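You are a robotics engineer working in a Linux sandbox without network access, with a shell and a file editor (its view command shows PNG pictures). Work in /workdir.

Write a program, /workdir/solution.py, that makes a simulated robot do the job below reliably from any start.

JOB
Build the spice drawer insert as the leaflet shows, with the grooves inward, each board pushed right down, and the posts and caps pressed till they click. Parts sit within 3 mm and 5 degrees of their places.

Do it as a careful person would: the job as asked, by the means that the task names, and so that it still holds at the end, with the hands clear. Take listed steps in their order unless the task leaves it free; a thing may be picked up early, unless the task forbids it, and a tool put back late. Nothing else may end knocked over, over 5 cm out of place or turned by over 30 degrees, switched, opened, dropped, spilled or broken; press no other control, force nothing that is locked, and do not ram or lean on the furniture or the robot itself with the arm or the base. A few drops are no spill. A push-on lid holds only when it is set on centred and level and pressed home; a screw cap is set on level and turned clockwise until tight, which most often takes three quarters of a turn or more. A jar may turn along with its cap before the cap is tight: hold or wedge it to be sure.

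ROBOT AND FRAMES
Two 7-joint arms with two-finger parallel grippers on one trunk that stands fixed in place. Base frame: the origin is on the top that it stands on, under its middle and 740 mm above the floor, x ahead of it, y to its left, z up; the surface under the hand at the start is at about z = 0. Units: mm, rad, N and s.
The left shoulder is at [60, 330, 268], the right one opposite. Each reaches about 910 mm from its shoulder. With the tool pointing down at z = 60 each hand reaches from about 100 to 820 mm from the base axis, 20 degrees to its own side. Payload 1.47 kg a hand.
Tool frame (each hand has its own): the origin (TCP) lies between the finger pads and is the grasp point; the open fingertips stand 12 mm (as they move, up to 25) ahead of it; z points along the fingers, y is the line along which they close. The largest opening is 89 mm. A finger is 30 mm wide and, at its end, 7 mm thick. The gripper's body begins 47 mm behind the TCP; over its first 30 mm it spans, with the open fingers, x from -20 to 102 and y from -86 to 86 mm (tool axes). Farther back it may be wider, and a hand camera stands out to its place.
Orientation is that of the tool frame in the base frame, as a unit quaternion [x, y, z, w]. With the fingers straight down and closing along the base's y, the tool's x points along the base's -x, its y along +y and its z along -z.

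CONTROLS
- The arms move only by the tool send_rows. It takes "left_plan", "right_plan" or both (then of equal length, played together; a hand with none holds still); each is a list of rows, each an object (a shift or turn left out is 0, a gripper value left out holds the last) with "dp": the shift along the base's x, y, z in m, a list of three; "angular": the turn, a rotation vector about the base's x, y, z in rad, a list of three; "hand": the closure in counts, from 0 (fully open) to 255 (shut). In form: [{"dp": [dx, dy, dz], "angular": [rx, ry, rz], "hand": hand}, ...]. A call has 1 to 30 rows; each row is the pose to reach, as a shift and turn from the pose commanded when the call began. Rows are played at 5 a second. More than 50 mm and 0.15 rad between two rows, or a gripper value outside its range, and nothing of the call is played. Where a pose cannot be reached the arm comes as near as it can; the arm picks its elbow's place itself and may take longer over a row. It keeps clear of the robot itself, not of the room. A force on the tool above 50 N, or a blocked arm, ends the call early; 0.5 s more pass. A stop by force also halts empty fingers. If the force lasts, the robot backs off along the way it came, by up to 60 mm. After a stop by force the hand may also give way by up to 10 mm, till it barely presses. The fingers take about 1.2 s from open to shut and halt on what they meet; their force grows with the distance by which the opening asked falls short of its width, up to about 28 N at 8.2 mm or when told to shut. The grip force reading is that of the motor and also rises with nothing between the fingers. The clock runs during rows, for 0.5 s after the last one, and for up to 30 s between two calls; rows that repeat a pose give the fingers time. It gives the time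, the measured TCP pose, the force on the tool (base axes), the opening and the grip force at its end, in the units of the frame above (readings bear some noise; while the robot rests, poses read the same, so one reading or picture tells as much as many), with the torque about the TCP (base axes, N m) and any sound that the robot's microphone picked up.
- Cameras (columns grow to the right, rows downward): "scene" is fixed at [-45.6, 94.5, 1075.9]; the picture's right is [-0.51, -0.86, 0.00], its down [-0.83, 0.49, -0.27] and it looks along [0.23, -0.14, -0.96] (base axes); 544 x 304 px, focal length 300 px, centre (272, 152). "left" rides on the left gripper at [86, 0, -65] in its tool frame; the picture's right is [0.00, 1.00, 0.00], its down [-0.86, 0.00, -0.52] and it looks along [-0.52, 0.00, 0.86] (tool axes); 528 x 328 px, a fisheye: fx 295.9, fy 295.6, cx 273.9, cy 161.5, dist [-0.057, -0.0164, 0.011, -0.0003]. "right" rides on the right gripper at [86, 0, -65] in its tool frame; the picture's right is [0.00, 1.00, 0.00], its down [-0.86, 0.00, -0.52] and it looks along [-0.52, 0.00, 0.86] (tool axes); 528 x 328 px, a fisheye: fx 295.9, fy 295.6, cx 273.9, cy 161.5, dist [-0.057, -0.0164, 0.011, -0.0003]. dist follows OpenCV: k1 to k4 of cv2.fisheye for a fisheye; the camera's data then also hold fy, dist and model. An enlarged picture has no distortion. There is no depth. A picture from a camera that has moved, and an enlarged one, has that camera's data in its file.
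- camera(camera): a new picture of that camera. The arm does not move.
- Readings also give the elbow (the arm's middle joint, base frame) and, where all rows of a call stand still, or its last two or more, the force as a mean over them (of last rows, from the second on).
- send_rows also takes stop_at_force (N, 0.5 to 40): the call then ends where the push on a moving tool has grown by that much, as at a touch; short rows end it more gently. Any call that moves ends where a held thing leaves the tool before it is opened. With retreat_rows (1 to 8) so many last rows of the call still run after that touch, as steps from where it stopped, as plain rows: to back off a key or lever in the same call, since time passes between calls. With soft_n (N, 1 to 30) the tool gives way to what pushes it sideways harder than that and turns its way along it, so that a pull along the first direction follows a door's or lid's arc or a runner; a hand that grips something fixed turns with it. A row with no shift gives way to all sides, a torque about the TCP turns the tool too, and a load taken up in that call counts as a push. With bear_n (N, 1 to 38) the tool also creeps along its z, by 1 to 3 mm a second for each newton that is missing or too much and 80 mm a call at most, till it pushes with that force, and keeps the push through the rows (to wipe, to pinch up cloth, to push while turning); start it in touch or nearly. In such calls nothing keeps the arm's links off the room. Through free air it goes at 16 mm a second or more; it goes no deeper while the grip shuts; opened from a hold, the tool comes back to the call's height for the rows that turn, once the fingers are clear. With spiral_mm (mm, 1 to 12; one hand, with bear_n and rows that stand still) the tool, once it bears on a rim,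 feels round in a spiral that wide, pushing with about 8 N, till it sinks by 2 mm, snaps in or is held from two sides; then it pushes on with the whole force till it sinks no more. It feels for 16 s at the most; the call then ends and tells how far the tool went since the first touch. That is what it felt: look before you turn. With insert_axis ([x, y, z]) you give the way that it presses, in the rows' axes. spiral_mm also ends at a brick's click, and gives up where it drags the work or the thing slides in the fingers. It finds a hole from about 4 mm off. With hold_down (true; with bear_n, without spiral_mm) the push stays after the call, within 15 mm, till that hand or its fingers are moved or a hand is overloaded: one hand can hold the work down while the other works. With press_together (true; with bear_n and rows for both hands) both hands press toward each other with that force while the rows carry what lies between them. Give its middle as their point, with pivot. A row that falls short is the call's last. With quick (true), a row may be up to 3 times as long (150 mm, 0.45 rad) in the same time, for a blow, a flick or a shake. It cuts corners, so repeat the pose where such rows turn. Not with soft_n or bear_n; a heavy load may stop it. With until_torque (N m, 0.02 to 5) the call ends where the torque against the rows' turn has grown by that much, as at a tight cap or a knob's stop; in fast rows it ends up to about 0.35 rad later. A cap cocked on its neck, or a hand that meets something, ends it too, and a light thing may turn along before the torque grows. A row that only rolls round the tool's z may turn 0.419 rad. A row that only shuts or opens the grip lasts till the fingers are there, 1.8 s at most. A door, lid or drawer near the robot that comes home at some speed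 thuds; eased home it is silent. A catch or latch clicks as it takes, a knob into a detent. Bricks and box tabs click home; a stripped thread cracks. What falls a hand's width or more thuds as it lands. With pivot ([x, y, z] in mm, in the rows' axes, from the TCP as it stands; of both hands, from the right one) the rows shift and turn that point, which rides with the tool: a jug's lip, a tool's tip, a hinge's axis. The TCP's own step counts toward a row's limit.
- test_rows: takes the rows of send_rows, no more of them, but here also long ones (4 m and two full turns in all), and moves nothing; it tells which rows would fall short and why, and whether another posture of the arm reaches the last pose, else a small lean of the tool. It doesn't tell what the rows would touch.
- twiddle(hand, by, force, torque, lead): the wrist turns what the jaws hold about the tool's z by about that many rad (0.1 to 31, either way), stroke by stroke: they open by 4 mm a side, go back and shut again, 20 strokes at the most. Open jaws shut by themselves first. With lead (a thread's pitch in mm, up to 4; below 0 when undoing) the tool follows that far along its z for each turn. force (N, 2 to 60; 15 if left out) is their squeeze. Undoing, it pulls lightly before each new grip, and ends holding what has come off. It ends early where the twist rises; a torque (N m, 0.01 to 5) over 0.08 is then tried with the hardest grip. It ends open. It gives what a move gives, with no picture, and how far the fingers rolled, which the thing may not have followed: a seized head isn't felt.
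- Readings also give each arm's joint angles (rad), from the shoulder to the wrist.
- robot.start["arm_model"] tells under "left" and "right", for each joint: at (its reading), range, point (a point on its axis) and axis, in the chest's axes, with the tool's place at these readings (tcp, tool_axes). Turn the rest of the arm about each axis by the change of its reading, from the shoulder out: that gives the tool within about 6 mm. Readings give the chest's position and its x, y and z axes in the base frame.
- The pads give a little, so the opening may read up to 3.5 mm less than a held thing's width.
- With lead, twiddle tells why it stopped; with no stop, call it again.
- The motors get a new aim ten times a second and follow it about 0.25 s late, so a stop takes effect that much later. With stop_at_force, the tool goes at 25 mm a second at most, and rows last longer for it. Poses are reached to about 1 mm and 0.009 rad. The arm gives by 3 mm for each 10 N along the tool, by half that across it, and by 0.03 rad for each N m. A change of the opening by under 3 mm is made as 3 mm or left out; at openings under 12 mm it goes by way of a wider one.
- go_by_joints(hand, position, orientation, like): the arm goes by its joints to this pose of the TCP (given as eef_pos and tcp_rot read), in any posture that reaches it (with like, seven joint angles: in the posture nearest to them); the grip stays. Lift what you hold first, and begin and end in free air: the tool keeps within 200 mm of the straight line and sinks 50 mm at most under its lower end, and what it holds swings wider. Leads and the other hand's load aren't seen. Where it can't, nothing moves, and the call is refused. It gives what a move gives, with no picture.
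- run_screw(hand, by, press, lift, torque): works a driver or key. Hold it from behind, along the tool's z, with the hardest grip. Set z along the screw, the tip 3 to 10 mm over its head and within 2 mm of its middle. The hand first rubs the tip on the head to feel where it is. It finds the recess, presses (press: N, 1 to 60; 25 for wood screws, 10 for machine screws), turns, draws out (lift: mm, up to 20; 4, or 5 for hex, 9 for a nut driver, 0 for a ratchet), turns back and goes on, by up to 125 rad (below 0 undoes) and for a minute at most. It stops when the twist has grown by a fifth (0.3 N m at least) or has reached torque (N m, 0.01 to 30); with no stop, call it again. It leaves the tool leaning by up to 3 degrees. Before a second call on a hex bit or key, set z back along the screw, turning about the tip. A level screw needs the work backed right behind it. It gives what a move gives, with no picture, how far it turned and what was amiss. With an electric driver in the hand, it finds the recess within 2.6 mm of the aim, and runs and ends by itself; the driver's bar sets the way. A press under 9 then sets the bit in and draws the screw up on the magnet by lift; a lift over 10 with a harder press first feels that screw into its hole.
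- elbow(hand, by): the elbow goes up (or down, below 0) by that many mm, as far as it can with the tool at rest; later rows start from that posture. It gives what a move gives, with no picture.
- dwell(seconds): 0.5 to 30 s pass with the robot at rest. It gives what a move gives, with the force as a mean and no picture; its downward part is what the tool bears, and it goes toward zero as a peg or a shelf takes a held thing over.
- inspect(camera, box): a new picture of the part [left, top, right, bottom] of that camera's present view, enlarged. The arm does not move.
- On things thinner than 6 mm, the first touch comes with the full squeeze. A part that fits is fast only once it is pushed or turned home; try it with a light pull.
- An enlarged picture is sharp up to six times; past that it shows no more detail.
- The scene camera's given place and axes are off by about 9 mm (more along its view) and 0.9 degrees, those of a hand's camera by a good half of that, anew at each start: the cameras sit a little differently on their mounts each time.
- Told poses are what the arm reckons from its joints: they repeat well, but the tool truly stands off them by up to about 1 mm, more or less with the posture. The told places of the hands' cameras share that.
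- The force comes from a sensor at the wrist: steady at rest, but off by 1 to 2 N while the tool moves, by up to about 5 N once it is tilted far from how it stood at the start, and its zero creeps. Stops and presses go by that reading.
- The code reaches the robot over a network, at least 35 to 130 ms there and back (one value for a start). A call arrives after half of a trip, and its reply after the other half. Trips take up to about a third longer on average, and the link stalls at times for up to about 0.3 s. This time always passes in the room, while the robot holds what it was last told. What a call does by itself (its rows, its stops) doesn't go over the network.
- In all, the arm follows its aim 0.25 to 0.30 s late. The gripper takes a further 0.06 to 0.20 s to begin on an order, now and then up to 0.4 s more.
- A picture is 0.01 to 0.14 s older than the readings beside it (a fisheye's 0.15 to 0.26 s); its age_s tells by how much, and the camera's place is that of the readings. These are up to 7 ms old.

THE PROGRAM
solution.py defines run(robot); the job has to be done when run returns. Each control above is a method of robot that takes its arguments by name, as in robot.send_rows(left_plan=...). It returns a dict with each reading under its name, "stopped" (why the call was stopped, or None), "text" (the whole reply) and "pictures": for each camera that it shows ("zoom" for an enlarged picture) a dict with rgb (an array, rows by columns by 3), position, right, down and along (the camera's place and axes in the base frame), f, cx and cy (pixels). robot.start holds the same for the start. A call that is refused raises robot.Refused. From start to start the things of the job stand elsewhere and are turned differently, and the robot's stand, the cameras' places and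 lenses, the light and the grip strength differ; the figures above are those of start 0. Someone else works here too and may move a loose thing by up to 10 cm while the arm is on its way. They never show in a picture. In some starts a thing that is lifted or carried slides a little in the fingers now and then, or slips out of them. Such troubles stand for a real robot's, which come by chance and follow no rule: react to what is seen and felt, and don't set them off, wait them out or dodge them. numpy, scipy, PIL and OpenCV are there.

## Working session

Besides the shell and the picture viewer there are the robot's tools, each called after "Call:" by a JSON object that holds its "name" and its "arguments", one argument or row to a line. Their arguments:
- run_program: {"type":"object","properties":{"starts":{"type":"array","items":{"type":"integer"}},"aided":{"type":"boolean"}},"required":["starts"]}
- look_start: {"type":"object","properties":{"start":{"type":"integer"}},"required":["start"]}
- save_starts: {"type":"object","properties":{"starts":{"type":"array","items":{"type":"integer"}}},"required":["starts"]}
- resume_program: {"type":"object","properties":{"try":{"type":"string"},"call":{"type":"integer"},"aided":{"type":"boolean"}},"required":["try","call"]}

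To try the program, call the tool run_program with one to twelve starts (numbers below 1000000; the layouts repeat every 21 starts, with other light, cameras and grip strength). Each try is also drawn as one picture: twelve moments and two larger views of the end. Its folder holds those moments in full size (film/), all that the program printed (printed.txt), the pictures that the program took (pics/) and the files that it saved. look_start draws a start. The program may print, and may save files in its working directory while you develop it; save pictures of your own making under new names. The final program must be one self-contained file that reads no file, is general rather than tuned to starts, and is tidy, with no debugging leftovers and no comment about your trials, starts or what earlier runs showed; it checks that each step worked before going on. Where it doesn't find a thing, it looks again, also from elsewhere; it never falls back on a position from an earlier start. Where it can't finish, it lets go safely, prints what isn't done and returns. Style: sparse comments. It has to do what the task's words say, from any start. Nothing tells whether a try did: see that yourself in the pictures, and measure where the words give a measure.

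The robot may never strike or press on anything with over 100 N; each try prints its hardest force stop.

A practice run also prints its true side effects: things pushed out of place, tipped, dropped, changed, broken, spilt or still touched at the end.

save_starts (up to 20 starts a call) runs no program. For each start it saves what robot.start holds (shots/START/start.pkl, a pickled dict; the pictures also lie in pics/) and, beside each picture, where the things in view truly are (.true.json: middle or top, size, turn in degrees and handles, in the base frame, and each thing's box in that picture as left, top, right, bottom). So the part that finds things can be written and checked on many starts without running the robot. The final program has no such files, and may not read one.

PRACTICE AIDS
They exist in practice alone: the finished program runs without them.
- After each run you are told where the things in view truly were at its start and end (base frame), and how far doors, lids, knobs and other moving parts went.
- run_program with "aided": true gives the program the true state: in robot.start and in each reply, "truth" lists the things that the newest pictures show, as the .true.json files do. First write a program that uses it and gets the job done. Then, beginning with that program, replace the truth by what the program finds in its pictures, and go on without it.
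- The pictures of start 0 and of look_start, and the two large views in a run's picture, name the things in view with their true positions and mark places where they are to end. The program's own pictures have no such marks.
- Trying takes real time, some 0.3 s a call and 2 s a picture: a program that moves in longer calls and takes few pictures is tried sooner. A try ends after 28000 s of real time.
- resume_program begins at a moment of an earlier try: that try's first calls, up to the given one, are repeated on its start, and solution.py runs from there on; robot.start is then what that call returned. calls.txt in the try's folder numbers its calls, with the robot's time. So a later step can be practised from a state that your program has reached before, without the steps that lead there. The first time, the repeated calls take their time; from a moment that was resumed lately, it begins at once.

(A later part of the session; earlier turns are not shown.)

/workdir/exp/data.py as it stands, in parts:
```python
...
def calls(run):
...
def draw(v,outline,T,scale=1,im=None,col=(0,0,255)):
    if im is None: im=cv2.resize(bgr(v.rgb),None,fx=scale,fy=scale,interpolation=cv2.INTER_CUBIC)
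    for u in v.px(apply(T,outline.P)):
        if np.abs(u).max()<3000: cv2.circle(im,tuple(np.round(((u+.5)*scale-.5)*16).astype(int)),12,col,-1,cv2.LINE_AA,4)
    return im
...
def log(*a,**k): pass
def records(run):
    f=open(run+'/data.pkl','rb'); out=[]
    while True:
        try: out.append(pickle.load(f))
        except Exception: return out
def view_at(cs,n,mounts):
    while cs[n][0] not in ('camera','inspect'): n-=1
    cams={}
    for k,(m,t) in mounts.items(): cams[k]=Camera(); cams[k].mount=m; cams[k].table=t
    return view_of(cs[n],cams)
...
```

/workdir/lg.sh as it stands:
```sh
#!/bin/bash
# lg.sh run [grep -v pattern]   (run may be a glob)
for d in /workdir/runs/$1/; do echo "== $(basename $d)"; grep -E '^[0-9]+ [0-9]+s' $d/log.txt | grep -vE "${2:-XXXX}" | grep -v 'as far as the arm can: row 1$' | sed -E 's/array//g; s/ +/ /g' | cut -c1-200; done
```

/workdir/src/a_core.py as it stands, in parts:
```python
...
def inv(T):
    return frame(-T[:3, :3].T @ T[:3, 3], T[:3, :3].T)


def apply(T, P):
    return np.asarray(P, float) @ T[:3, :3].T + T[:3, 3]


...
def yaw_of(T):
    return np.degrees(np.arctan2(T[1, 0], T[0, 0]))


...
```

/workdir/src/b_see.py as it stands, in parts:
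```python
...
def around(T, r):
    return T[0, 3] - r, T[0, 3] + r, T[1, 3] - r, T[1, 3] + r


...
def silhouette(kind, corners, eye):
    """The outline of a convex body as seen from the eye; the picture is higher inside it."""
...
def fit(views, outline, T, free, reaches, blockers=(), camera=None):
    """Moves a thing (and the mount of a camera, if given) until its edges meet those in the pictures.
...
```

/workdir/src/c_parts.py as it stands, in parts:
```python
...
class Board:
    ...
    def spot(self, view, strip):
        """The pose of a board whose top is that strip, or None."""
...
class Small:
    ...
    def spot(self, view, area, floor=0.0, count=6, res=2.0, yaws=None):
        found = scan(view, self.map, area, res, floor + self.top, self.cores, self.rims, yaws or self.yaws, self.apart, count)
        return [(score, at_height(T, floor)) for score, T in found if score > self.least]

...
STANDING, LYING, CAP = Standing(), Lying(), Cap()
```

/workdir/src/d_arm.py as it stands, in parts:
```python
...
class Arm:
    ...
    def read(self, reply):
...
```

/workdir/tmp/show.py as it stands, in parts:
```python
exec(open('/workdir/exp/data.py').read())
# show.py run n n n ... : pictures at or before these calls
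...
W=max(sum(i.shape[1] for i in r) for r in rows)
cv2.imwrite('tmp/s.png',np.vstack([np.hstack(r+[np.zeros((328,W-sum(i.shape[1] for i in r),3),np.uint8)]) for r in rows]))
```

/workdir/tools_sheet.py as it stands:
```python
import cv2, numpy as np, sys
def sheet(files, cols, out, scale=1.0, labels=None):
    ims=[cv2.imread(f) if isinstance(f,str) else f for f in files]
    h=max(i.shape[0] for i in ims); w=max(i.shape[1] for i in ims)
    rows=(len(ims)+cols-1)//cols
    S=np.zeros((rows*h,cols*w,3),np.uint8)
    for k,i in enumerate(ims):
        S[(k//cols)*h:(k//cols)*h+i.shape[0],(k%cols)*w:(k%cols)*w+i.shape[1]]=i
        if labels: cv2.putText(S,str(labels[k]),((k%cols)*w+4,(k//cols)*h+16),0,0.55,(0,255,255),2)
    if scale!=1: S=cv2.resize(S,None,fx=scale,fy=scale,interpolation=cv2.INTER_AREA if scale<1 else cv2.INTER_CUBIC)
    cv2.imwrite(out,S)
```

View /workdir/runs/062_start70/film.png

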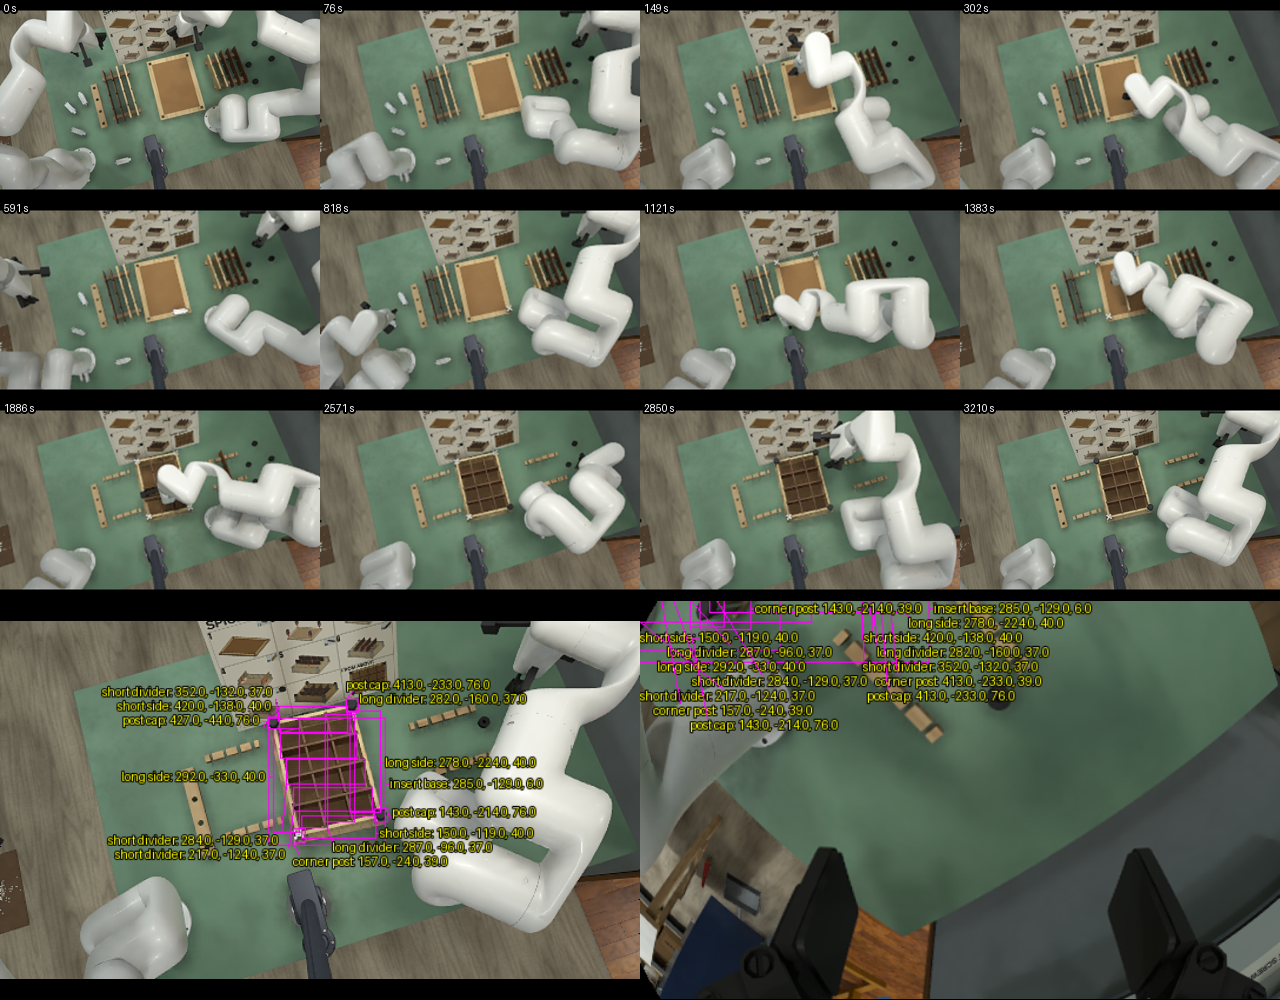

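```bash
cd /workdir && sed -n '701,716p;773,840p' runs/062_start70/log.txt | cut -c1-170; grep -B3 "a cap is not where\|close on a cap" runs/062_start{53,59,60,61}/log.txt | grep "plan\|examine\|grip" | cut -c1-170
```

```text
1930 2432s STEP 13 cap
1935 2438s lower -1.8 [-0.8  0.9  0.7] [-0.15 -0.06 -0.05] False
1936 2439s press 86.5 [-0.8  0.7  3.2] False [0.3 0.6]
1937 2440s press 86.5 [-2.1 -0.8  8.2] False [1.  0.2]
1938 2441s press 86.5 [-1.4 -1.4 11.6] False [0.9 0.2]
1939 2442s press 86.5 [-2.1 -2.  14.2] False [0.9 0.2]
1940 2443s press 86.5 [-2.6 -4.1 18.8] False [0.9 0.3]
1941 2444s press 86.5 [-3.  -2.4 20.6] False [0.9 0.2]
1941 2444s home short divider -2.9 20.6 False
1943 2447s STEP 13 cap
1945 2447s plan right cap 0 [2.5 0.6 0.2] [ 365. -639.] [180. -30.  -0.] [-94. -30.   0.]
1950 2452s examine cap 1 None
1950 2452s SETBACK a cap is not where it was
1984 2492s base [-1.12  1.72  0.  ] 0.1 [0.68, 0.68, 0.3, 0.16, 0.12, 0.19, 0.16, 0.12, 0.18, 0.19, 0.15, 0.16, 0.2, 0.41, 0.13, 0.14, 0.16, 0.17, 0.14, 0.19, 0.16, 0.19,
1984 2492s loose [('capC', 4)]
1984 2492s STEP 13 cap
2119 2642s STEP 16 cap
2121 2642s plan right cap 0 [0.  0.6 0. ] [ 364. -639.] [90. -0. -0.] [-94.  -0.  -0.]
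2126 2649s examine cap 1 None
2126 2649s SETBACK a cap is not where it was
2160 2693s base [-1.57 -1.57  0.  ] -0.0 [0.71, 0.71, 0.29, 0.19, 0.11, 0.18, 0.18, 0.11, 0.2, 0.18, 0.21, 0.13, 0.19, 0.47, 0.1, 0.14, 0.16, 0.18, 0.57, 0.17, 0.17, 0.18
2160 2693s loose [('capC', 1)]
2160 2693s STEP 16 cap
2162 2693s plan right cap 0 [1.2 0.6 0. ] [ 364. -641.] [180. -15.  -0.] [-94. -15.  -0.]
2167 2711s examine cap 1 None
2167 2711s SETBACK a cap is not where it was
2201 2754s base [ 0.12 -0.21  0.  ] 0.0 [0.7, 0.7, 0.29, 0.16, 0.12, 0.2, 0.19, 0.11, 0.18, 0.19, 0.32, 0.16, 0.17, 0.45, 0.14, 0.13, 0.15, 0.19, 0.16, 0.19, 0.17, 0.17, 
2201 2754s loose [('capC', 1)]
2201 2754s STEP 16 cap
2203 2754s plan right cap 0 [3.  0.6 0. ] [ 362. -641.] [90. -0. -0.] [-94.  -0.  -0.]
2208 2773s examine cap 1 None
2208 2773s SETBACK a cap is not where it was
2215 2785s skipped view [150.   212.47 325.92] 0
2241 2814s base [0.14 0.08 0.  ] 0.0 [0.77, 0.77, 0.32]
2241 2814s loose [('capC', 1)]
2241 2814s STEP 16 cap
2243 2814s plan right cap 0 [4.2 0.6 0. ] [ 365. -640.] [180. -15.  -0.] [-94. -15.  -0.]
2248 2829s examine cap 1 None
2248 2829s SETBACK a cap is not where it was
2282 2869s base [-0.62  0.16  0.  ] -0.1 [0.75, 0.75, 0.14, 0.14, 0.09, 0.14, 0.18, 0.13, 0.13, 0.16, 0.49, 0.12, 0.16, 0.51, 0.12, 0.14, 0.14, 0.16, 0.17, 0.18, 0.14, 0.
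2282 2869s loose [('capC', 1)]
2282 2869s STEP 16 cap
2284 2869s plan right cap 0 [3.8 0.6 0.1] [ 364. -634.] [90. 45. -0.] [-49.  45.   0.]
2289 2890s examine cap 1 (array([1.52, 2.7 , 0.  ]), 0.0)
2294 2898s grip cap 27 26.6 [-0.47  0.45  0.32] [-1.1  2.6  1.5]
2322 2906s STOP stopped in row 11 (right hand): the held thing left the tool; the commanded pose is now the measured one
2322 2906s     heard: thud
2322 2906s SETBACK a cap slipped out of the fingers
2329 2918s skipped view [159.11 211.68 325.92] 0
2354 2946s     right hand out of reach, approached as far as the arm can: row 1
2356 2947s base [1.93 0.1  0.  ] 0.1 [0.76, 0.76, 0.34]
2356 2947s loose [('capC', 1)]
2356 2947s STEP 16 cap
2358 2947s plan right cap 0 [6.  3.3 0. ] [ 295. -546.] [60. -0. -0.] [-94.  -0.  -0.]
2363 2964s examine cap 1 None
2363 2964s SETBACK a cap is not where it was
2398 3008s base [-2.24 -0.21  0.  ] -0.0 [0.67, 0.67, 0.22, 0.16, 0.12, 0.13, 0.15, 0.13, 0.2, 0.19, 0.26, 0.11, 0.18, 0.45, 0.18, 0.14, 0.15, 0.18, 0.24, 0.18, 0.29, 0.1
2398 3008s loose [('capC', 1)]
2398 3008s STEP 16 cap
2400 3008s plan right cap 0 [6.8 3.1 0.3] [ 287. -547.] [-165.   45.   -0.] [-34.  45.  -0.]
2405 3026s examine cap 1 None
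2405 3026s SETBACK a cap is not where it was
2439 3065s base [ 0.3  -0.07  0.  ] -0.0 [0.72, 0.72, 0.34, 0.17, 0.12, 0.21, 0.17, 0.13, 0.19, 0.15, 0.15, 0.15, 0.2, 0.44, 0.13, 0.14, 0.15, 0.17, 0.16, 0.12, 0.16, 0.1
2439 3065s loose [('capC', 1)]
2439 3065s STEP 16 cap
2441 3065s plan right cap 0 [7.2 3.1 0. ] [ 294. -547.] [-165.  -15.    0.] [-94. -15.   0.]
2446 3084s examine cap 1 None
2446 3084s SETBACK a cap is not where it was
2453 3093s skipped view [154.57 212.27 325.92] 0
2479 3124s base [ 0.13 -0.13  0.  ] 0.1 [0.74, 0.74, 0.33, 0.14, 0.12, 0.13, 0.13, 0.12, 0.49, 0.12, 0.13, 0.14, 0.17, 0.48, 0.11, 0.14, 0.16, 0.19, 0.14, 0.13, 0.74, 0.1
2479 3124s loose [('capC', 1)]
2479 3124s STEP 16 cap
2481 3124s plan right cap 0 [9.  3.1 0. ] [ 294. -546.] [-165.   -0.   -0.] [-94.  -0.  -0.]
2486 3142s examine cap 1 None
2486 3142s SETBACK a cap is not where it was
2520 3182s base [-0.46  0.17  0.  ] -0.1 [0.69, 0.69, 0.14, 0.13, 0.11, 0.12, 0.14, 0.16, 0.13, 0.17, 0.23, 0.14, 0.2, 0.44, 0.11, 0.15, 0.14, 0.32, 0.16, 0.14, 0.14, 0.2
2520 3182s loose [('capC', 1)]
2520 3182s STEP 16 cap
2522 3182s plan right cap 0 [9.8 3.1 0.3] [ 288. -547.] [-165.   45.   -0.] [-34.  45.  -0.]
2527 3202s examine cap 1 None
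2527 3202s SETBACK a cap is not where it was
2527 3202s TROUBLE a cap is not where it was
2531 3210s real 4527 s, cpu 361 s
runs/062_start53/log.txt-1416 1792s plan right cap 0 [0.  0.6 0. ] [ 330. -599.] [180.  -0.  -0.] [-150.   -0.   -0.]
runs/062_start53/log.txt-1421 1797s examine cap 1 (array([-1.56, -1.73,  0.  ]), 0.0)
runs/062_start53/log.txt-1426 1803s grip cap 27 0.0 [ 0.16 -0.31 -0.12] [-0.1 -0.7  0.1]
runs/062_start53/log.txt-1473 1868s plan right cap 0 [1.2 0.6 0. ] [ 273. -551.] [90. 15. -0.] [-150.   15.   -0.]
runs/062_start53/log.txt-1478 1873s examine cap 0 None
runs/062_start59/log.txt-1110 1261s plan right cap 0 [0.  0.5 0. ] [ 150. -648.] [90. -0. -0.] [-116.   -0.   -0.]
runs/062_start59/log.txt-1115 1266s examine cap 1 (array([-0.62, -0.98,  0.  ]), 0.0)
runs/062_start59/log.txt-1120 1273s grip cap 27 0.0 [ 0.03  0.56 -0.48] [-0.1 -0.3 -0.3]
runs/062_start60/log.txt-1326 1586s plan right cap 0 [2.5 0.5 0. ] [ 436. -563.] [180. -30.  -0.] [168. -30.   0.]
runs/062_start60/log.txt-1331 1592s examine cap 1 (array([ 0.26, -0.7 ,  0.  ]), 0.0)
runs/062_start60/log.txt-1336 1599s grip cap 27 0.0 [ 0.1   0.4  -0.58] [ 0.1 -0.1 -0.4]
runs/062_start60/log.txt-1516 1826s plan right cap 0 [1.2 4.3 0. ] [ 243. -528.] [180.  15.  -0.] [-132.   15.   -0.]
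runs/062_start60/log.txt-1521 1831s examine cap 0 None
runs/062_start60/log.txt-1567 1895s plan right cap 0 [3.  3.  0.5] [ 243. -544.] [135.  -0.  -0.] [-132.   -0.   -0.]
runs/062_start60/log.txt-1572 1900s examine cap 0 None
runs/062_start60/log.txt-1618 1963s plan right cap 0 [5.5 0.9 0. ] [ 286. -547.] [90. 30. -0.] [-132.   30.   -0.]
runs/062_start60/log.txt-1623 1968s examine cap 0 None
runs/062_start60/log.txt-1759 2133s plan right cap 0 [3.8 3.2 0. ] [ 292. -548.] [75. 45.  0.] [-147.   45.   -0.]
runs/062_start60/log.txt-1764 2137s examine cap 0 None
runs/062_start61/log.txt-949 1086s plan right cap 0 [2.5 0.6 0. ] [ 389. -630.] [180. -30.  -0.] [-136.  -30.   -0.]
runs/062_start61/log.txt-954 1092s examine cap 0 None
```

```bash
cd /workdir && cat tmp/show.py; cat > tmp/c1.py <<'EOF'
exec(open('/workdir/exp/data.py').read())
ims=[]
for run,ns in (('062_start70',(1950,2126,2167,2289,2363,2405,2486)),('062_start60',(1521,1572,1623,1764)),('062_start53',(1478,)),('062_start61',(954,))):
    cs=calls('runs/'+run); R={r[0]:r for r in records('runs/'+run) if r[1]=='examine'}
    for n in ns:
        _,_,(k,T,seen),m=R[n]; v=view_at(cs,n,m)
        tr=[t for t in v.truth if 'cap' in t['name'] and t['centre'][2]<40]
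        st=[Q for _,Q in CAP.spot(v,around(T,65),T[2,3],1,1.0,(yaw_of(T),))]
        Q=st[0] if st else T
        o=silhouette('shade',CAP.shape,apply(inv(Q),v.eye)); Q2,sh=fit([v],o,Q,(0,1),(4,2.5,1.5,0.8))
        print(run,n,T[:2,3],Q2[:2,3],round(sh,2),[(t['centre'],t['tilt']) for t in tr])
        im=draw(v,o,Q2); im=cv2.resize(im,(300,300)); cv2.putText(im,f'{run[-2:]} {n}',(4,16),0,0.5,(255,255,255)); ims.append(im)
while len(ims)%5: ims.append(0*ims[0])
cv2.imwrite('tmp/s.png',np.vstack([np.hstack(ims[k:k+5]) for k in range(0,len(ims),5)]))
EOF
python tmp/c1.py
```

```text
exec(open('/workdir/exp/data.py').read())
# show.py run n n n ... : pictures at or before these calls
cs=calls(glob.glob('runs/'+sys.argv[1])[0]); ims=[]
for n in map(int,sys.argv[2:]):
    while cs[n][0] not in ('camera','inspect'): n-=1
    p=list(cs[n][2]['pictures'].values())[0]; im=cv2.imdecode(p['rgb'],1)[...,::-1].copy()
    im=cv2.resize(im,(round(im.shape[1]*328/im.shape[0]),328)); cv2.putText(im,str(n),(5,15),0,0.5,(0,255,255),1); ims.append(im)
rows=[[]]
for im in ims:
    if sum(i.shape[1] for i in rows[-1])+im.shape[1]>1600: rows.append([])
    rows[-1].append(im)
W=max(sum(i.shape[1] for i in r) for r in rows)
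cv2.imwrite('tmp/s.png',np.vstack([np.hstack(r+[np.zeros((328,W-sum(i.shape[1] for i in r),3),np.uint8)]) for r in rows]))
062_start70 1950 [ 364.13 -639.34] [ 363.95 -639.59] 0.43 [([265.0, -690.0, 8.0], 0), ([179.0, -569.0, 8.0], 0), ([270.0, -570.0, 8.0], 0)]
062_start70 2126 [ 363.99 -639.27] [ 364.81 -638.26] 0.6 []
062_start70 2167 [ 363.14 -640.53] [ 362.31 -639.13] 0.51 []
062_start70 2289 [ 363.68 -640.74] [ 365.19 -638.04] 0.6 []
062_start70 2363 [ 294.76 -546.05] [ 294.52 -541.68] 0.47 []
062_start70 2405 [ 293.06 -545.37] [ 293.58 -543.12] 0.44 []
062_start70 2486 [ 294.25 -546.11] [ 292.68 -543.94] 0.48 []
062_start60 1521 [ 243.11 -527.8 ] [ 243.11 -527.8 ] 0.0 [([243.0, -457.0, 8.0], 0)]
062_start60 1572 [ 243.02 -543.82] [ 243.02 -543.82] 0.0 [([244.0, -474.0, 8.0], 0)]
062_start60 1623 [ 286.38 -548.78] [ 286.38 -548.78] 0.0 [([248.0, -480.0, 8.0], 0)]
062_start60 1764 [ 290.75 -553.94] [ 290.75 -553.94] 0.0 [([255.0, -491.0, 8.0], 0)]
062_start53 1478 [ 273.09 -551.84] [ 289.76 -526.93] 0.94 [([289.0, -527.0, 8.0], 0)]
062_start61 954 [ 387.74 -630.  ] [ 387.74 -630.  ] 0.0 [([190.0, -655.0, 8.0], 0), ([296.0, -654.0, 8.0], 0), ([474.0, -644.0, 8.0], 0)]
```

View /workdir/tmp/s.png

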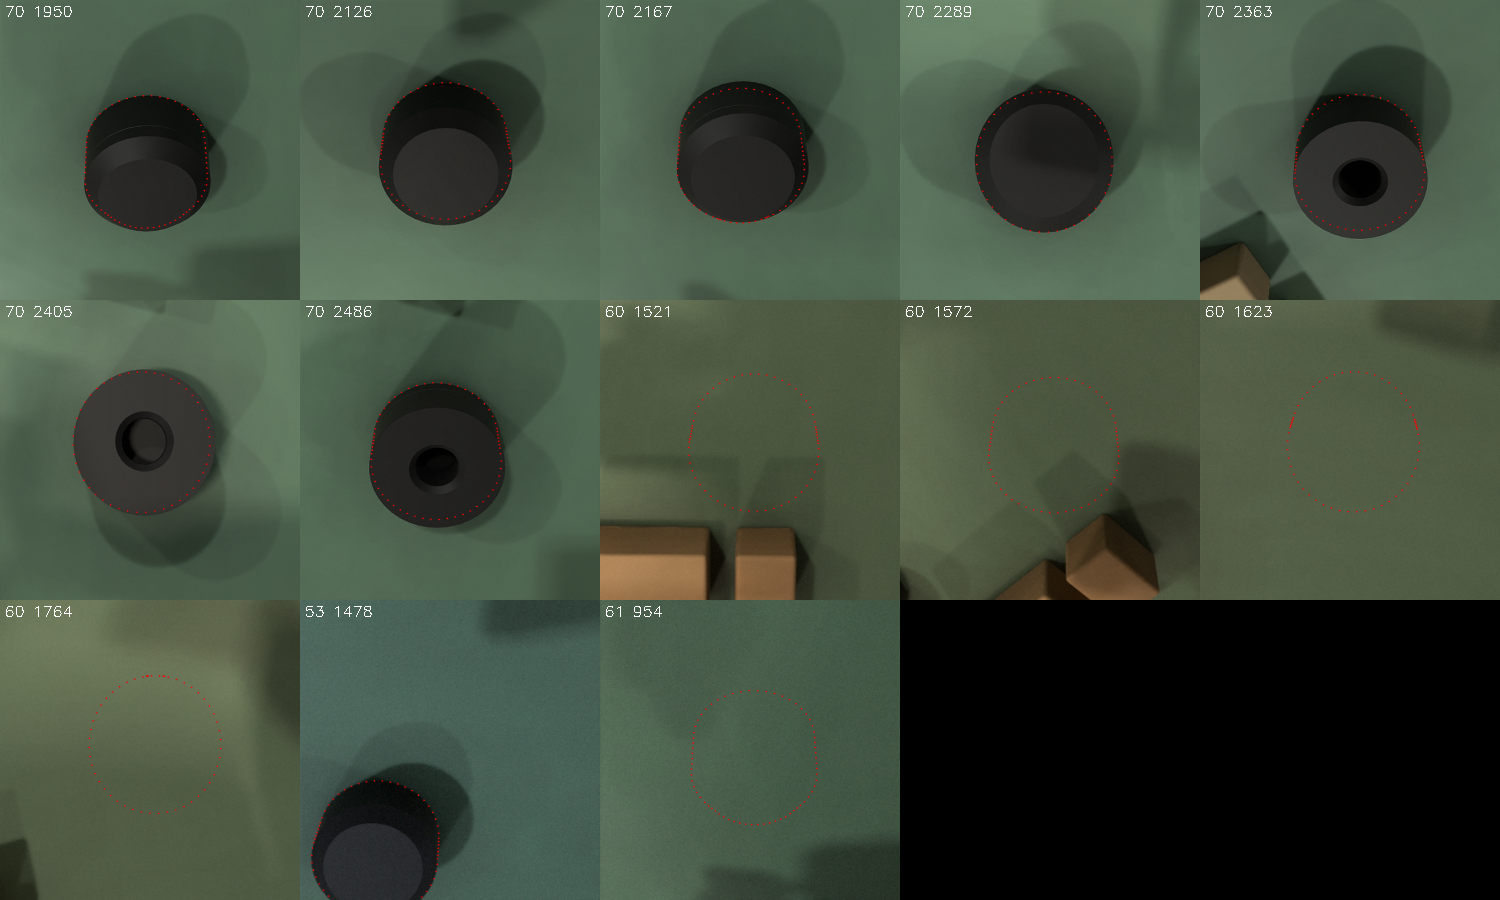

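```bash
cd /workdir && grep -h "cal right\|cal left" runs/062_start*/log.txt runs/049_start49/log.txt | cut -c1-140; ./lg.sh 062_start60 'press' | awk '$1>=1336 && $1<=1800' | cut -c1-150 | grep -v " base \|loose\|skipped"
```

```text
55 66s cal left 4 [ 281.84 -165.75   12.03] 86.59 1.0 [ 3.84  0.55 12.04 19.65  1.75 -0.78]
81 95s cal right 6 [ 282.34 -165.83   12.01] 86.43 1.0 [ 4.8   0.43  6.44  3.64 -0.74 -6.24]
55 71s cal left 4 [ 330.91 -167.11   10.28] 90.0 1.0 [-4.79 -1.62 -0.1   3.45 -7.23 -9.98]
82 99s cal right 6 [ 331.42 -165.9    10.9 ] 89.89 1.0 [ 2.1  -5.25 -7.22  0.43 -0.02 -8.72]
55 72s cal left 4 [ 291.85 -176.88   12.03] 76.25 1.0 [ 0.08 -1.61 -4.56 -0.57  0.26 -3.16]
88 113s cal right 6 [ 291.43 -177.2    11.59] 76.16 1.0 [-1.36 -0.06 -4.3   3.06  1.89 -2.65]
55 70s cal left 4 [ 310.66 -182.26   12.57] 88.74 1.0 [ 0.05  0.32  4.13  8.54 -5.08 -5.  ]
82 100s cal right 6 [ 310.   -182.72   11.81] 88.88 1.0 [  0.03   1.02  -1.49 -12.02   4.12 -11.12]
55 64s cal left 4 [ 318.23 -188.19   11.66] 102.48 1.0 [ 1.49  6.08  2.36 -3.66  0.11 -6.08]
82 93s cal right 6 [ 317.88 -187.76   11.64] 102.34 1.0 [-1.41 -4.57 -5.69  0.34  5.91  7.54]
55 66s cal left 4 [ 292.41 -188.8    12.34] 94.42 1.0 [-2.02 -4.59 -4.58  4.57  8.44  0.96]
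82 96s cal right 6 [ 292.29 -187.52   10.4 ] 94.3 1.0 [ 1.71 -2.72 -7.49 -0.28 -1.61  9.57]
55 68s cal left 4 [ 290.17 -187.65   11.6 ] 78.12 1.0 [ 5.84  7.1   2.65  0.13 -2.75  3.12]
82 99s cal right 6 [ 291.42 -188.32   11.37] 78.08 1.0 [ 1.   -6.03 -4.9   2.17 -0.43 -7.94]
55 66s cal left 4 [ 317.63 -178.38   11.64] 163.88 1.0 [ 1.06  2.8  -2.94 -3.5  -4.05 12.58]
82 94s cal right 6 [ 317.4  -178.68   11.97] 163.79 1.0 [ 0.4   3.94 -0.98  8.78  4.87  4.1 ]
55 69s cal left 4 [ 275.35 -190.55   11.51] 176.47 1.0 [-0.55  5.24  0.77  4.62 -0.21  8.97]
88 110s cal right 6 [ 274.5  -192.35   14.18] 176.7 1.0 [ -4.42   7.47  -3.25  -1.75  -2.21 -10.05]
55 67s cal left 4 [ 250.44 -188.77   10.5 ] 87.06 1.0 [ 1.72  0.74  0.36 -3.85 -0.77 -0.99]
84 102s cal right 6 [ 250.52 -189.01   10.68] 87.01 1.0 [ -1.04  -6.94 -11.57  -0.39   4.26   3.49]
55 69s cal left 4 [ 243.29 -191.29   11.51] 86.11 1.0 [6.79 0.19 5.6  2.39 2.2  1.5 ]
84 102s cal right 6 [ 243.97 -191.12   11.03] 85.95 0.99 [-2.54  1.76 -8.87 -1.69 -4.88 -1.33]
55 67s cal left 4 [ 291.36 -200.25   11.46] 175.66 1.0 [ 3.32  2.85 -5.33 -6.21 -6.59  2.3 ]
82 96s cal right 6 [ 290.89 -200.48   11.98] 175.76 1.0 [ 1.21 -1.82  7.39 -6.03  3.27 -6.43]
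55 69s cal left 4 [ 274.26 -190.9     9.44] 176.4 1.0 [ 2.35 -4.51 -3.44 -2.27 -9.67  3.21]
88 111s cal right 6 [ 274.7  -190.57   11.08] 176.37 1.0 [-6.23  3.68 10.92  4.14 -1.89 -5.32]
1336 1599s grip cap 27 0.0 [ 0.1 0.4 -0.58] [ 0.1 -0.1 -0.4]
1336 1599s SETBACK the fingers did not close on a cap
1370 1637s STEP 14 cap
1372 1637s plan right cap 0 [3.8 0.5 1. ] [ 474. -589.] [180. 45. -0.] [-72. 45. 0.]
1377 1655s examine cap 1 (([-0.34, 0.06, 0. ]), 0.0)
1382 1662s grip cap 27 26.4 [ 0.21 -0.05 -0.61] [-0.3 0. -0.1]
1388 1671s track [ 0.18 -0.24 0. ] 0.0 0.87
1388 1671s align [ 0.36 -0.02 -41.49] [-1.32 -0.09 -0.73]
1392 1676s track [-0.27 0.26 0. ] -0.07 0.87
1392 1676s align [-0.67 0.79 -0.09] [-1.3 0.15 -2.14]
1395 1678s track [ 0.04 -0.09 0. ] -0.05 0.86
1395 1678s align [-0.93 -0.18 0.21] [-1.12 0.32 -3.16]
1397 1680s lower 5.7 [ 0.2 -0.3 -0.2] [-0.01 0.1 0.06] False
1398 1684s rub 1.2 3.2 [-0.2 0.5 -0.4]
1399 1685s lower 1.6 [0.3 0.1 0.6] [-0.03 0.11 0.06] False
1403 1688s heard: snap
1407 1693s STEP 15 cap
1415 1702s plan right cap 0 [0. 0.6 0. ] [ 394. -661.] [180. -0. -0.] [-177. -0. -0.]
1420 1707s examine cap 1 (([ 0.51, -1.8 , 0. ]), 0.0)
1425 1714s grip cap 27 26.9 [-0.09 -0.22 -0.01] [-0.4 -0.2 -0.3]
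1431 1720s held cap [ 0 -2 0] yaw 0 tilt 0
1431 1720s track [0.45 0.22 0. ] 0.02 0.77
1431 1720s align [ 0.25 -0.1 -40.35] [-3.48 -2.59 -1.6 ]
1435 1724s held cap [ 0 -1 0] yaw 0 tilt 0
1435 1724s track [ 0.02 -0.43 0. ] -0.03 0.78
1435 1724s align [-0.02 -0.65 -0.13] [-3.61 -2.37 -2.24]
1436 1726s lower 6.6 [-0.5 -0.3 -0.4] [ 0.06 -0.04 0.03] False
1437 1729s rub 1.2 0.1 [-4.6 -0.2 7.2]
1438 1730s lower 4.7 [-0.2 -0.2 -0.6] [ 0.05 -0.01 0.04] False
1439 1734s rub 1.2 0.9 [ 2.1 -1.3 1.3]
1440 1735s lower 3.8 [ 0.2 -0.9 0.1] [ 0.09 -0.1 0.03] False
1448 1741s heard: snap
1453 1747s STEP 16 cap
1455 1747s plan right cap 0 [0. 0.6 0. ] [ 287. -559.] [90. -0. -0.] [-132. -0. -0.]
1460 1752s examine cap 1 (([ 0.54, -1.23, 0. ]), 0.0)
1465 1758s grip cap 27 26.4 [ 0.06 -0.25 -0.34] [-0.3 -0.5 -0.6]
1469 1762s STOP stopped in row 8 (right hand): the held thing left the tool; the commanded pose is now the measured one
1469 1762s SETBACK a cap slipped out of the fingers
1503 1800s STEP 16 cap
1508 1820s lower 9.2 [-0.9 -0.4 0.4] [ 0.1 -0.09 -0.01] False
1508 1820s drag cap [ 243.11 -442.8 0. ] False 270 [ -0. -85. 0.]
1512 1824s dragged [ 243. -449.61 42.47] [-0.8 -0.5 0.1]
1516 1826s plan right cap 0 [1.2 4.3 0. ] [ 243. -528.] [180. 15. -0.] [-132. 15. -0.]
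1521 1831s examine cap 0 None
1521 1831s SETBACK a cap is not where it was
1555 1868s STEP 16 cap
1560 1890s lower 9.1 [ 0. -0.5 0.3] [0.1 0.03 0.04] False
1560 1890s drag cap [ 243.02 -458.82 0. ] False 270 [ -0. -85. 0.]
1563 1893s dragged [ 248.87 -483.79 42.56] [-0.6 -0.3 3.8]
1567 1895s plan right cap 0 [3. 3. 0.5] [ 243. -544.] [135. -0. -0.] [-132. -0. -0.]
1572 1900s examine cap 0 None
1572 1900s SETBACK a cap is not where it was
1605 1936s STEP 16 cap
1610 1957s lower 8.6 [-0.3 -0.3 0.1] [ 0.12 -0.06 0.03] False
1610 1957s drag cap [ 243.88 -475.17 0. ] False 300 [ 42.5 -73.61 0. ]
1614 1961s dragged [ 246.65 -475.06 38.94] [-0.3 -0.3 -0.3]
1618 1963s plan right cap 0 [5.5 0.9 0. ] [ 286. -547.] [90. 30. -0.] [-132. 30. -0.]
1623 1968s examine cap 0 None
1623 1968s SETBACK a cap is not where it was
1657 2007s STEP 16 cap
1715 2074s SETBACK no cap can be taken
1746 2104s STEP 16 cap
1751 2127s lower 9.3 [-0.7 -0.2 0.7] [ 0.07 -0.08 0.01] False
1751 2127s drag cap [ 248.25 -480.32 0. ] False 300 [ 42.5 -73.61 0. ]
1755 2130s dragged [ 254.58 -482.73 42.67] [-0.2 -0.4 -0.4]
1759 2133s plan right cap 0 [3.8 3.2 0. ] [ 292. -548.] [75. 45. 0.] [-147. 45. -0.]
1764 2137s examine cap 0 None
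1764 2137s SETBACK a cap is not where it was
1799 2178s STEP 16 cap
```

```bash
cd /workdir && ./lg.sh 062_start70 'press' | awk '($1>=733 && $1<=916) || ($1>=1352 && $1<=1515) || ($1>=1984&&$1<=2119)' | cut -c1-150 | grep -v " base \|loose\|skipped\|^[0-9]* [0-9]*s lower\|rub"
```

```text
733 1003s STEP 3 post
735 1003s plan right post 1 [ 7.2 3.4 20.1] [ 4. 148.] [-0. 15. 0.] [176. 15. -0.]
740 1008s examine post 1 (([ 0.61, -2.56, 0. ]), -3.0)
746 1016s grip post 75 74.7 [-0.23 -0.33 -0.08] [-0.9 -0.1 1.5]
762 1041s plan right post 0 [0. 0.6 0.6] [ 293. -128.] [176. -30. 0.] [146. 60. -0.]
767 1046s examine post 1 (([-0.33, 0.23, 0. ]), 0.2)
774 1055s grip post 22 21.8 [-0.58 0.13 0.06] [-1.8 0.6 1.6]
788 1080s plan right post 0 [0. 0.7 0. ] [ 365. -134.] [146. -0. -0.] [-94. -0. -0.]
793 1086s examine post 1 (([ 0.41, -1.17, -0.96]), -0.2)
798 1093s grip post 22 21.8 [0.06 0.04 0.31] [-0.9 0.8 1. ]
804 1100s held post [2 0 2] yaw -1 tilt 1
804 1100s track [ 3.15 -0.39 0. ] -0.18 0.89
804 1100s align [ 3.48 0.78 -40.33] [ 2.01 -6.59 -2.62]
808 1104s held post [1 1 2] yaw -1 tilt 1
808 1104s track [1.58 0.21 0. ] 0.04 0.8
808 1104s align [ 1.6 0.38 -0.26] [-2.81 0.95 -0.79]
811 1107s held post [1 1 3] yaw -1 tilt 1
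811 1107s track [-0.19 -0.11 0. ] -0.01 0.78
811 1107s align [-0.59 0.12 0.12] [-2.54 1.02 -1.24]
827 1144s SETBACK a post did not go in
828 1146s STEP 3 post
836 1155s plan right post 0 [1.2 0.5 0. ] [ 287. -126.] [-154. -15. 0.] [-94. -15. -0.]
841 1158s examine post 1 (([-1.85, -1.24, 0.52]), 0.2)
846 1166s grip post 22 21.8 [ 0.67 0.35 -0.57] [-1.4 0.8 0.6]
852 1171s held post [2 0 4] yaw 0 tilt 0
852 1171s track [ 1.67 -1.26 0. ] -0.12 0.88
852 1171s align [ 1.46 -1.36 -40.73] [ 1.81 -4.42 0.46]
856 1176s held post [1 0 4] yaw 0 tilt 1
856 1176s track [1.4 0.15 0. ] -0.01 0.93
856 1176s align [ 1.16 -0.59 -0.12] [-3.45 5.84 0.13]
859 1178s held post [1 1 4] yaw 0 tilt 1
859 1178s track [-0.14 -0.29 0. ] -0.08 0.92
859 1178s align [ 0.45 -0.21 -0.02] [-3.48 5.76 -1.29]
875 1216s SETBACK a post did not go in
876 1218s STEP 3 post
884 1227s plan right post 0 [1.2 1. 0. ] [ 285. -130.] [-155. 15. 0.] [-95. 15. 0.]
889 1230s examine post 1 (([-1.35, -0.67, -0.45]), 0.1)
894 1237s grip post 22 21.8 [ 0.27 -0.02 0.03] [-0.3 0.6 0.6]
900 1242s held post [1 1 2] yaw 0 tilt 1
900 1242s track [-2.2 -0.74 0. ] -0.06 0.89
900 1242s align [ -2.07 -0.89 -40.57] [ 1.29 -4.8 1.99]
904 1247s held post [2 1 3] yaw 0 tilt 0
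904 1247s track [-0.03 0.32 0. ] 0.04 0.87
904 1247s align [-0.41 0.83 -0.3 ] [-3.64 3.65 1.13]
907 1249s held post [2 1 3] yaw 0 tilt 0
907 1249s track [ 0.14 -0.11 0. ] -0.01 0.9
907 1249s align [-0.65 -0.06 -0.11] [-3.55 3.49 0.97]
913 1258s heard: snap
916 1262s STEP 4 long side
1352 1722s STEP 10 short divider
1354 1722s plan right short divider 0 [2. 0.5 0.6] [ 274. -486.] [-180. -0. -0.] [-94. -0. -0.]
1363 1735s grip short divider 5 5.2 [-0.12 0.26 0.42] [-0.3 2. 0.5]
1369 1742s held short divider [3 1 0] yaw 0 tilt 0
1369 1742s track [-0.06 -0.49 0. ] -0.15 0.68
1369 1742s in hand [ 0.05 0.38 -0. ] [-0. 0. -3.81]
1369 1742s align [ -1.14 0.87 -24.92] [ 0.19 -0.45 -8.23]
1373 1747s held short divider [ 3 0 -1] yaw -1 tilt 0
1373 1747s track [-0.06 0.62 0. ] 0.06 0.63
1373 1747s in hand [ 0.05 -0.06 -0. ] [-0. 0. 0.38]
1373 1747s align [ 0.13 0.07 -0.1 ] [-0.06 -0.76 1.99]
1381 1755s probe 1 [ -1.2 0. 0. 6. -12. ]
1387 1762s SETBACK a board found no groove
1388 1763s STEP 10 short divider
1397 1774s levelled -2.4
1403 1780s held short divider [4 1 8] yaw 0 tilt 1
1403 1780s track [ 0.26 -0.32 0. ] -0.02 0.69
1403 1780s in hand [-0.04 -0.71 -0. ] [-0. -0. 0.94]
1403 1780s align [ 0.04 -0.55 -25.04] [ 1.85 -5.53 6.05]
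1407 1784s held short divider [3 2 9] yaw 0 tilt 0
1407 1784s track [-0.28 0.16 0. ] 0.04 0.63
1407 1784s in hand [-0.05 0.02 -0. ] [-0. -0. 0.9]
1407 1784s align [-0.63 0.1 0.54] [-5.97 -3.98 -1.42]
1415 1792s probe 1 [ -1.2 0. 0. 6. -12. ]
1418 1796s abut [ 2.4 0. 0. 6. -12. ] [ 2.46 0.69 -0.4 ]
1424 1802s probe -1 [0. 0. 0. 6. 0.]
1434 1814s STEP 11 short divider
1445 1825s home short divider -3.1 20.2 False
1447 1828s STEP 11 short divider
1449 1828s plan right short divider 0 [2. 0.6 0.6] [ 273. -521.] [-180. -0. -0.] [-94. -0. -0.]
1458 1840s grip short divider 5 4.8 [ 0.06 0.64 -0.63] [-0.4 1.1 0.4]
1464 1847s held short divider [5 1 0] yaw 0 tilt 1
1464 1847s track [1.24 0.76 0. ] -0.1 0.71
1464 1847s in hand [ 0.05 0.36 -0. ] [-0. -0. -2.9]
1464 1847s align [ 0.93 0.89 -24.48] [-4.27 0.41 -2.86]
1468 1851s held short divider [5 0 0] yaw 0 tilt 1
1468 1851s track [-0.41 0.26 0. ] -0.05 0.61
1468 1851s in hand [ 0.05 -0.01 -0. ] [ 0. -0. -0.11]
1468 1851s align [-0.72 0.62 0.06] [-4.82 0.18 -4.49]
1476 1860s probe 1 [ -1.2 0. 0. 6. -12. ]
1482 1866s SETBACK a board found no groove
1483 1867s STEP 11 short divider
1491 1878s levelled 0.1
1497 1884s held short divider [5 0 0] yaw 0 tilt 0
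1497 1884s track [ 0.24 -0.22 0. ] 0.06 0.65
1497 1884s in hand [0.05 0.05 0. ] [-0. 0. -0.35]
1497 1884s align [ 0.3 -0.47 -25.37] [ 1.09 -3.63 -4. ]
1501 1888s held short divider [ 5 0 -1] yaw 0 tilt 0
1501 1888s track [-0.22 0.26 0. ] -0.04 0.57
1501 1888s in hand [ 0.05 -0.03 -0. ] [ 0. -0. 0.21]
1501 1888s align [ 0.06 -0.05 -0.13] [-6.24 -2.71 3.95]
1509 1896s probe 1 [ -1.2 0. 0. 6. -12. ]
1515 1902s SETBACK a board found no groove
1984 2492s STEP 13 cap
1986 2492s plan right cap 0 [3.8 0.5 1.3] [ 264. -683.] [90. 45. -0.] [-4. 45. -0.]
1991 2512s examine cap 1 (([2.51, 2.27, 0. ]), 0.0)
1996 2519s grip cap 27 26.6 [-0.45 0.54 0.36] [-0.8 2.7 1.2]
2028 2532s held cap [2 0 2] yaw 26 tilt 0
2028 2532s track [1.88 5.43 0. ] -0.02 0.73
2028 2532s align [ 1.86 5.73 -41.21] [-0.1 -3.57 -1.47]
2032 2536s held cap [ 3 -1 1] yaw 26 tilt 1
2032 2536s track [-0.17 0.03 0. ] -0.05 0.67
2032 2536s align [-0.07 0.69 -0.17] [ 2.81 3.73 -1.67]
2037 2542s heard: snap
2041 2547s STEP 14 cap
2047 2558s right hand out of reach, approached as far as the arm can: row 1 (row 1: joint 6, 7 at its end (1 is at the shoulder); short by 6.0 mm and 
2048 2559s right hand out of reach, approached as far as the arm can: row 1 (row 1: joint 6, 7 at its end (1 is at the shoulder); short by 8.0 mm and 
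2051 2564s plan right cap 0 [0. 0.5 0.1] [ 176. -568.] [90. -0. -0.] [146. -0. -0.]
2057 2572s examine cap 1 (([ 1.68, -0.48, 0. ]), 0.0)
2062 2579s grip cap 27 26.3 [0.39 0.45 0.15] [-0.6 0.8 1.2]
2068 2586s held cap [ 1 -1 0] yaw 13 tilt 0
2068 2586s track [-0.87 -4. 0. ] -0.02 0.82
2068 2586s align [ -1.17 -3.92 -41.33] [-1.28 -1.42 0.56]
2072 2590s held cap [ 2 -1 0] yaw 13 tilt 0
2072 2590s track [-0.19 1.07 0. ] 0.02 0.85
2072 2590s align [-0.11 1.49 -0.17] [-1.96 -1.46 0.4 ]
2075 2592s held cap [ 2 -1 0] yaw 13 tilt 0
2075 2592s track [ 0.3 -0.3 0. ] -0.05 0.86
2075 2592s align [ 0.28 -1.06 0.13] [-2.09 -1.33 -0.32]
2082 2599s heard: snap
2085 2603s STEP 15 cap
2087 2603s plan right cap 0 [0. 0.5 0.1] [ 267. -571.] [90. -0. -0.] [-94. -0. -0.]
2092 2608s examine cap 1 (([1.47, 2.2 , 0. ]), 0.0)
2097 2615s grip cap 27 26.3 [ 0.27 -0.01 0.72] [-0.3 0.8 0.8]
2103 2622s held cap [2 1 0] yaw 14 tilt 0
2103 2622s track [-0.26 -0.76 0. ] -0.07 0.94
2103 2622s align [ 0.41 -0.95 -41.35] [-2.92 -3.27 -0.76]
2107 2627s held cap [2 1 0] yaw 14 tilt 0
2107 2627s track [-0.04 0.21 0. ] 0.01 0.98
2107 2627s align [ 0.05 -0.11 -0.34] [-0.7 3.47 -0.28]
2115 2638s heard: snap
2119 2642s STEP 16 cap
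```

```bash
cd /workdir && cat > tmp/k1.py <<'EOF'
exec(open('/workdir/exp/data.py').read())
# cache calibration views and close zooms of each run
out={}
for run in sorted(glob.glob('runs/0[46]*_start*')):
    if not os.path.exists(run+'/log.txt'): continue
    L=[l.split() for l in open(run+'/log.txt') if ' cal ' in l]
    if len(L)!=2: continue
    cs=calls(run); nl,nr=int(L[0][0]),int(L[1][0]); kl,kr=int(L[0][4]),int(L[1][4])
    cam=[(n,c) for n,c in enumerate(cs[:nr+1]) if c[0]=='camera']
    R=[r for r in records(run) if r[1]=='examine']
    if not R: continue
    ex=[]
    for n,_,(k,T,seen),m in R:
        while cs[n][0] not in ('camera','inspect'): n-=1
        ex.append((k,T,seen,cs[n]))
    base=[t for n,c in cam for t in c[2].get('truth',[]) if 'base' in t['name']]
    if not base: continue
    out[run]=dict(left=[c for n,c in cam if n<=nl][-kl:],right=[c for n,c in cam][-kr:],survey=[c for n,c in cam][:-kr-kl],ex=ex,mounts=R[0][3],base=base[0],log=L)
    print(run,len(cam),len(ex),flush=True)
pickle.dump(out,open('tmp/cal.pkl','wb'))
EOF
timeout 550 python tmp/k1.py | wc -l; ls -la tmp/cal.pkl
```

```text
48
-rw-r--r-- 1 agent agent 435966238 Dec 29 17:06 tmp/cal.pkl
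```

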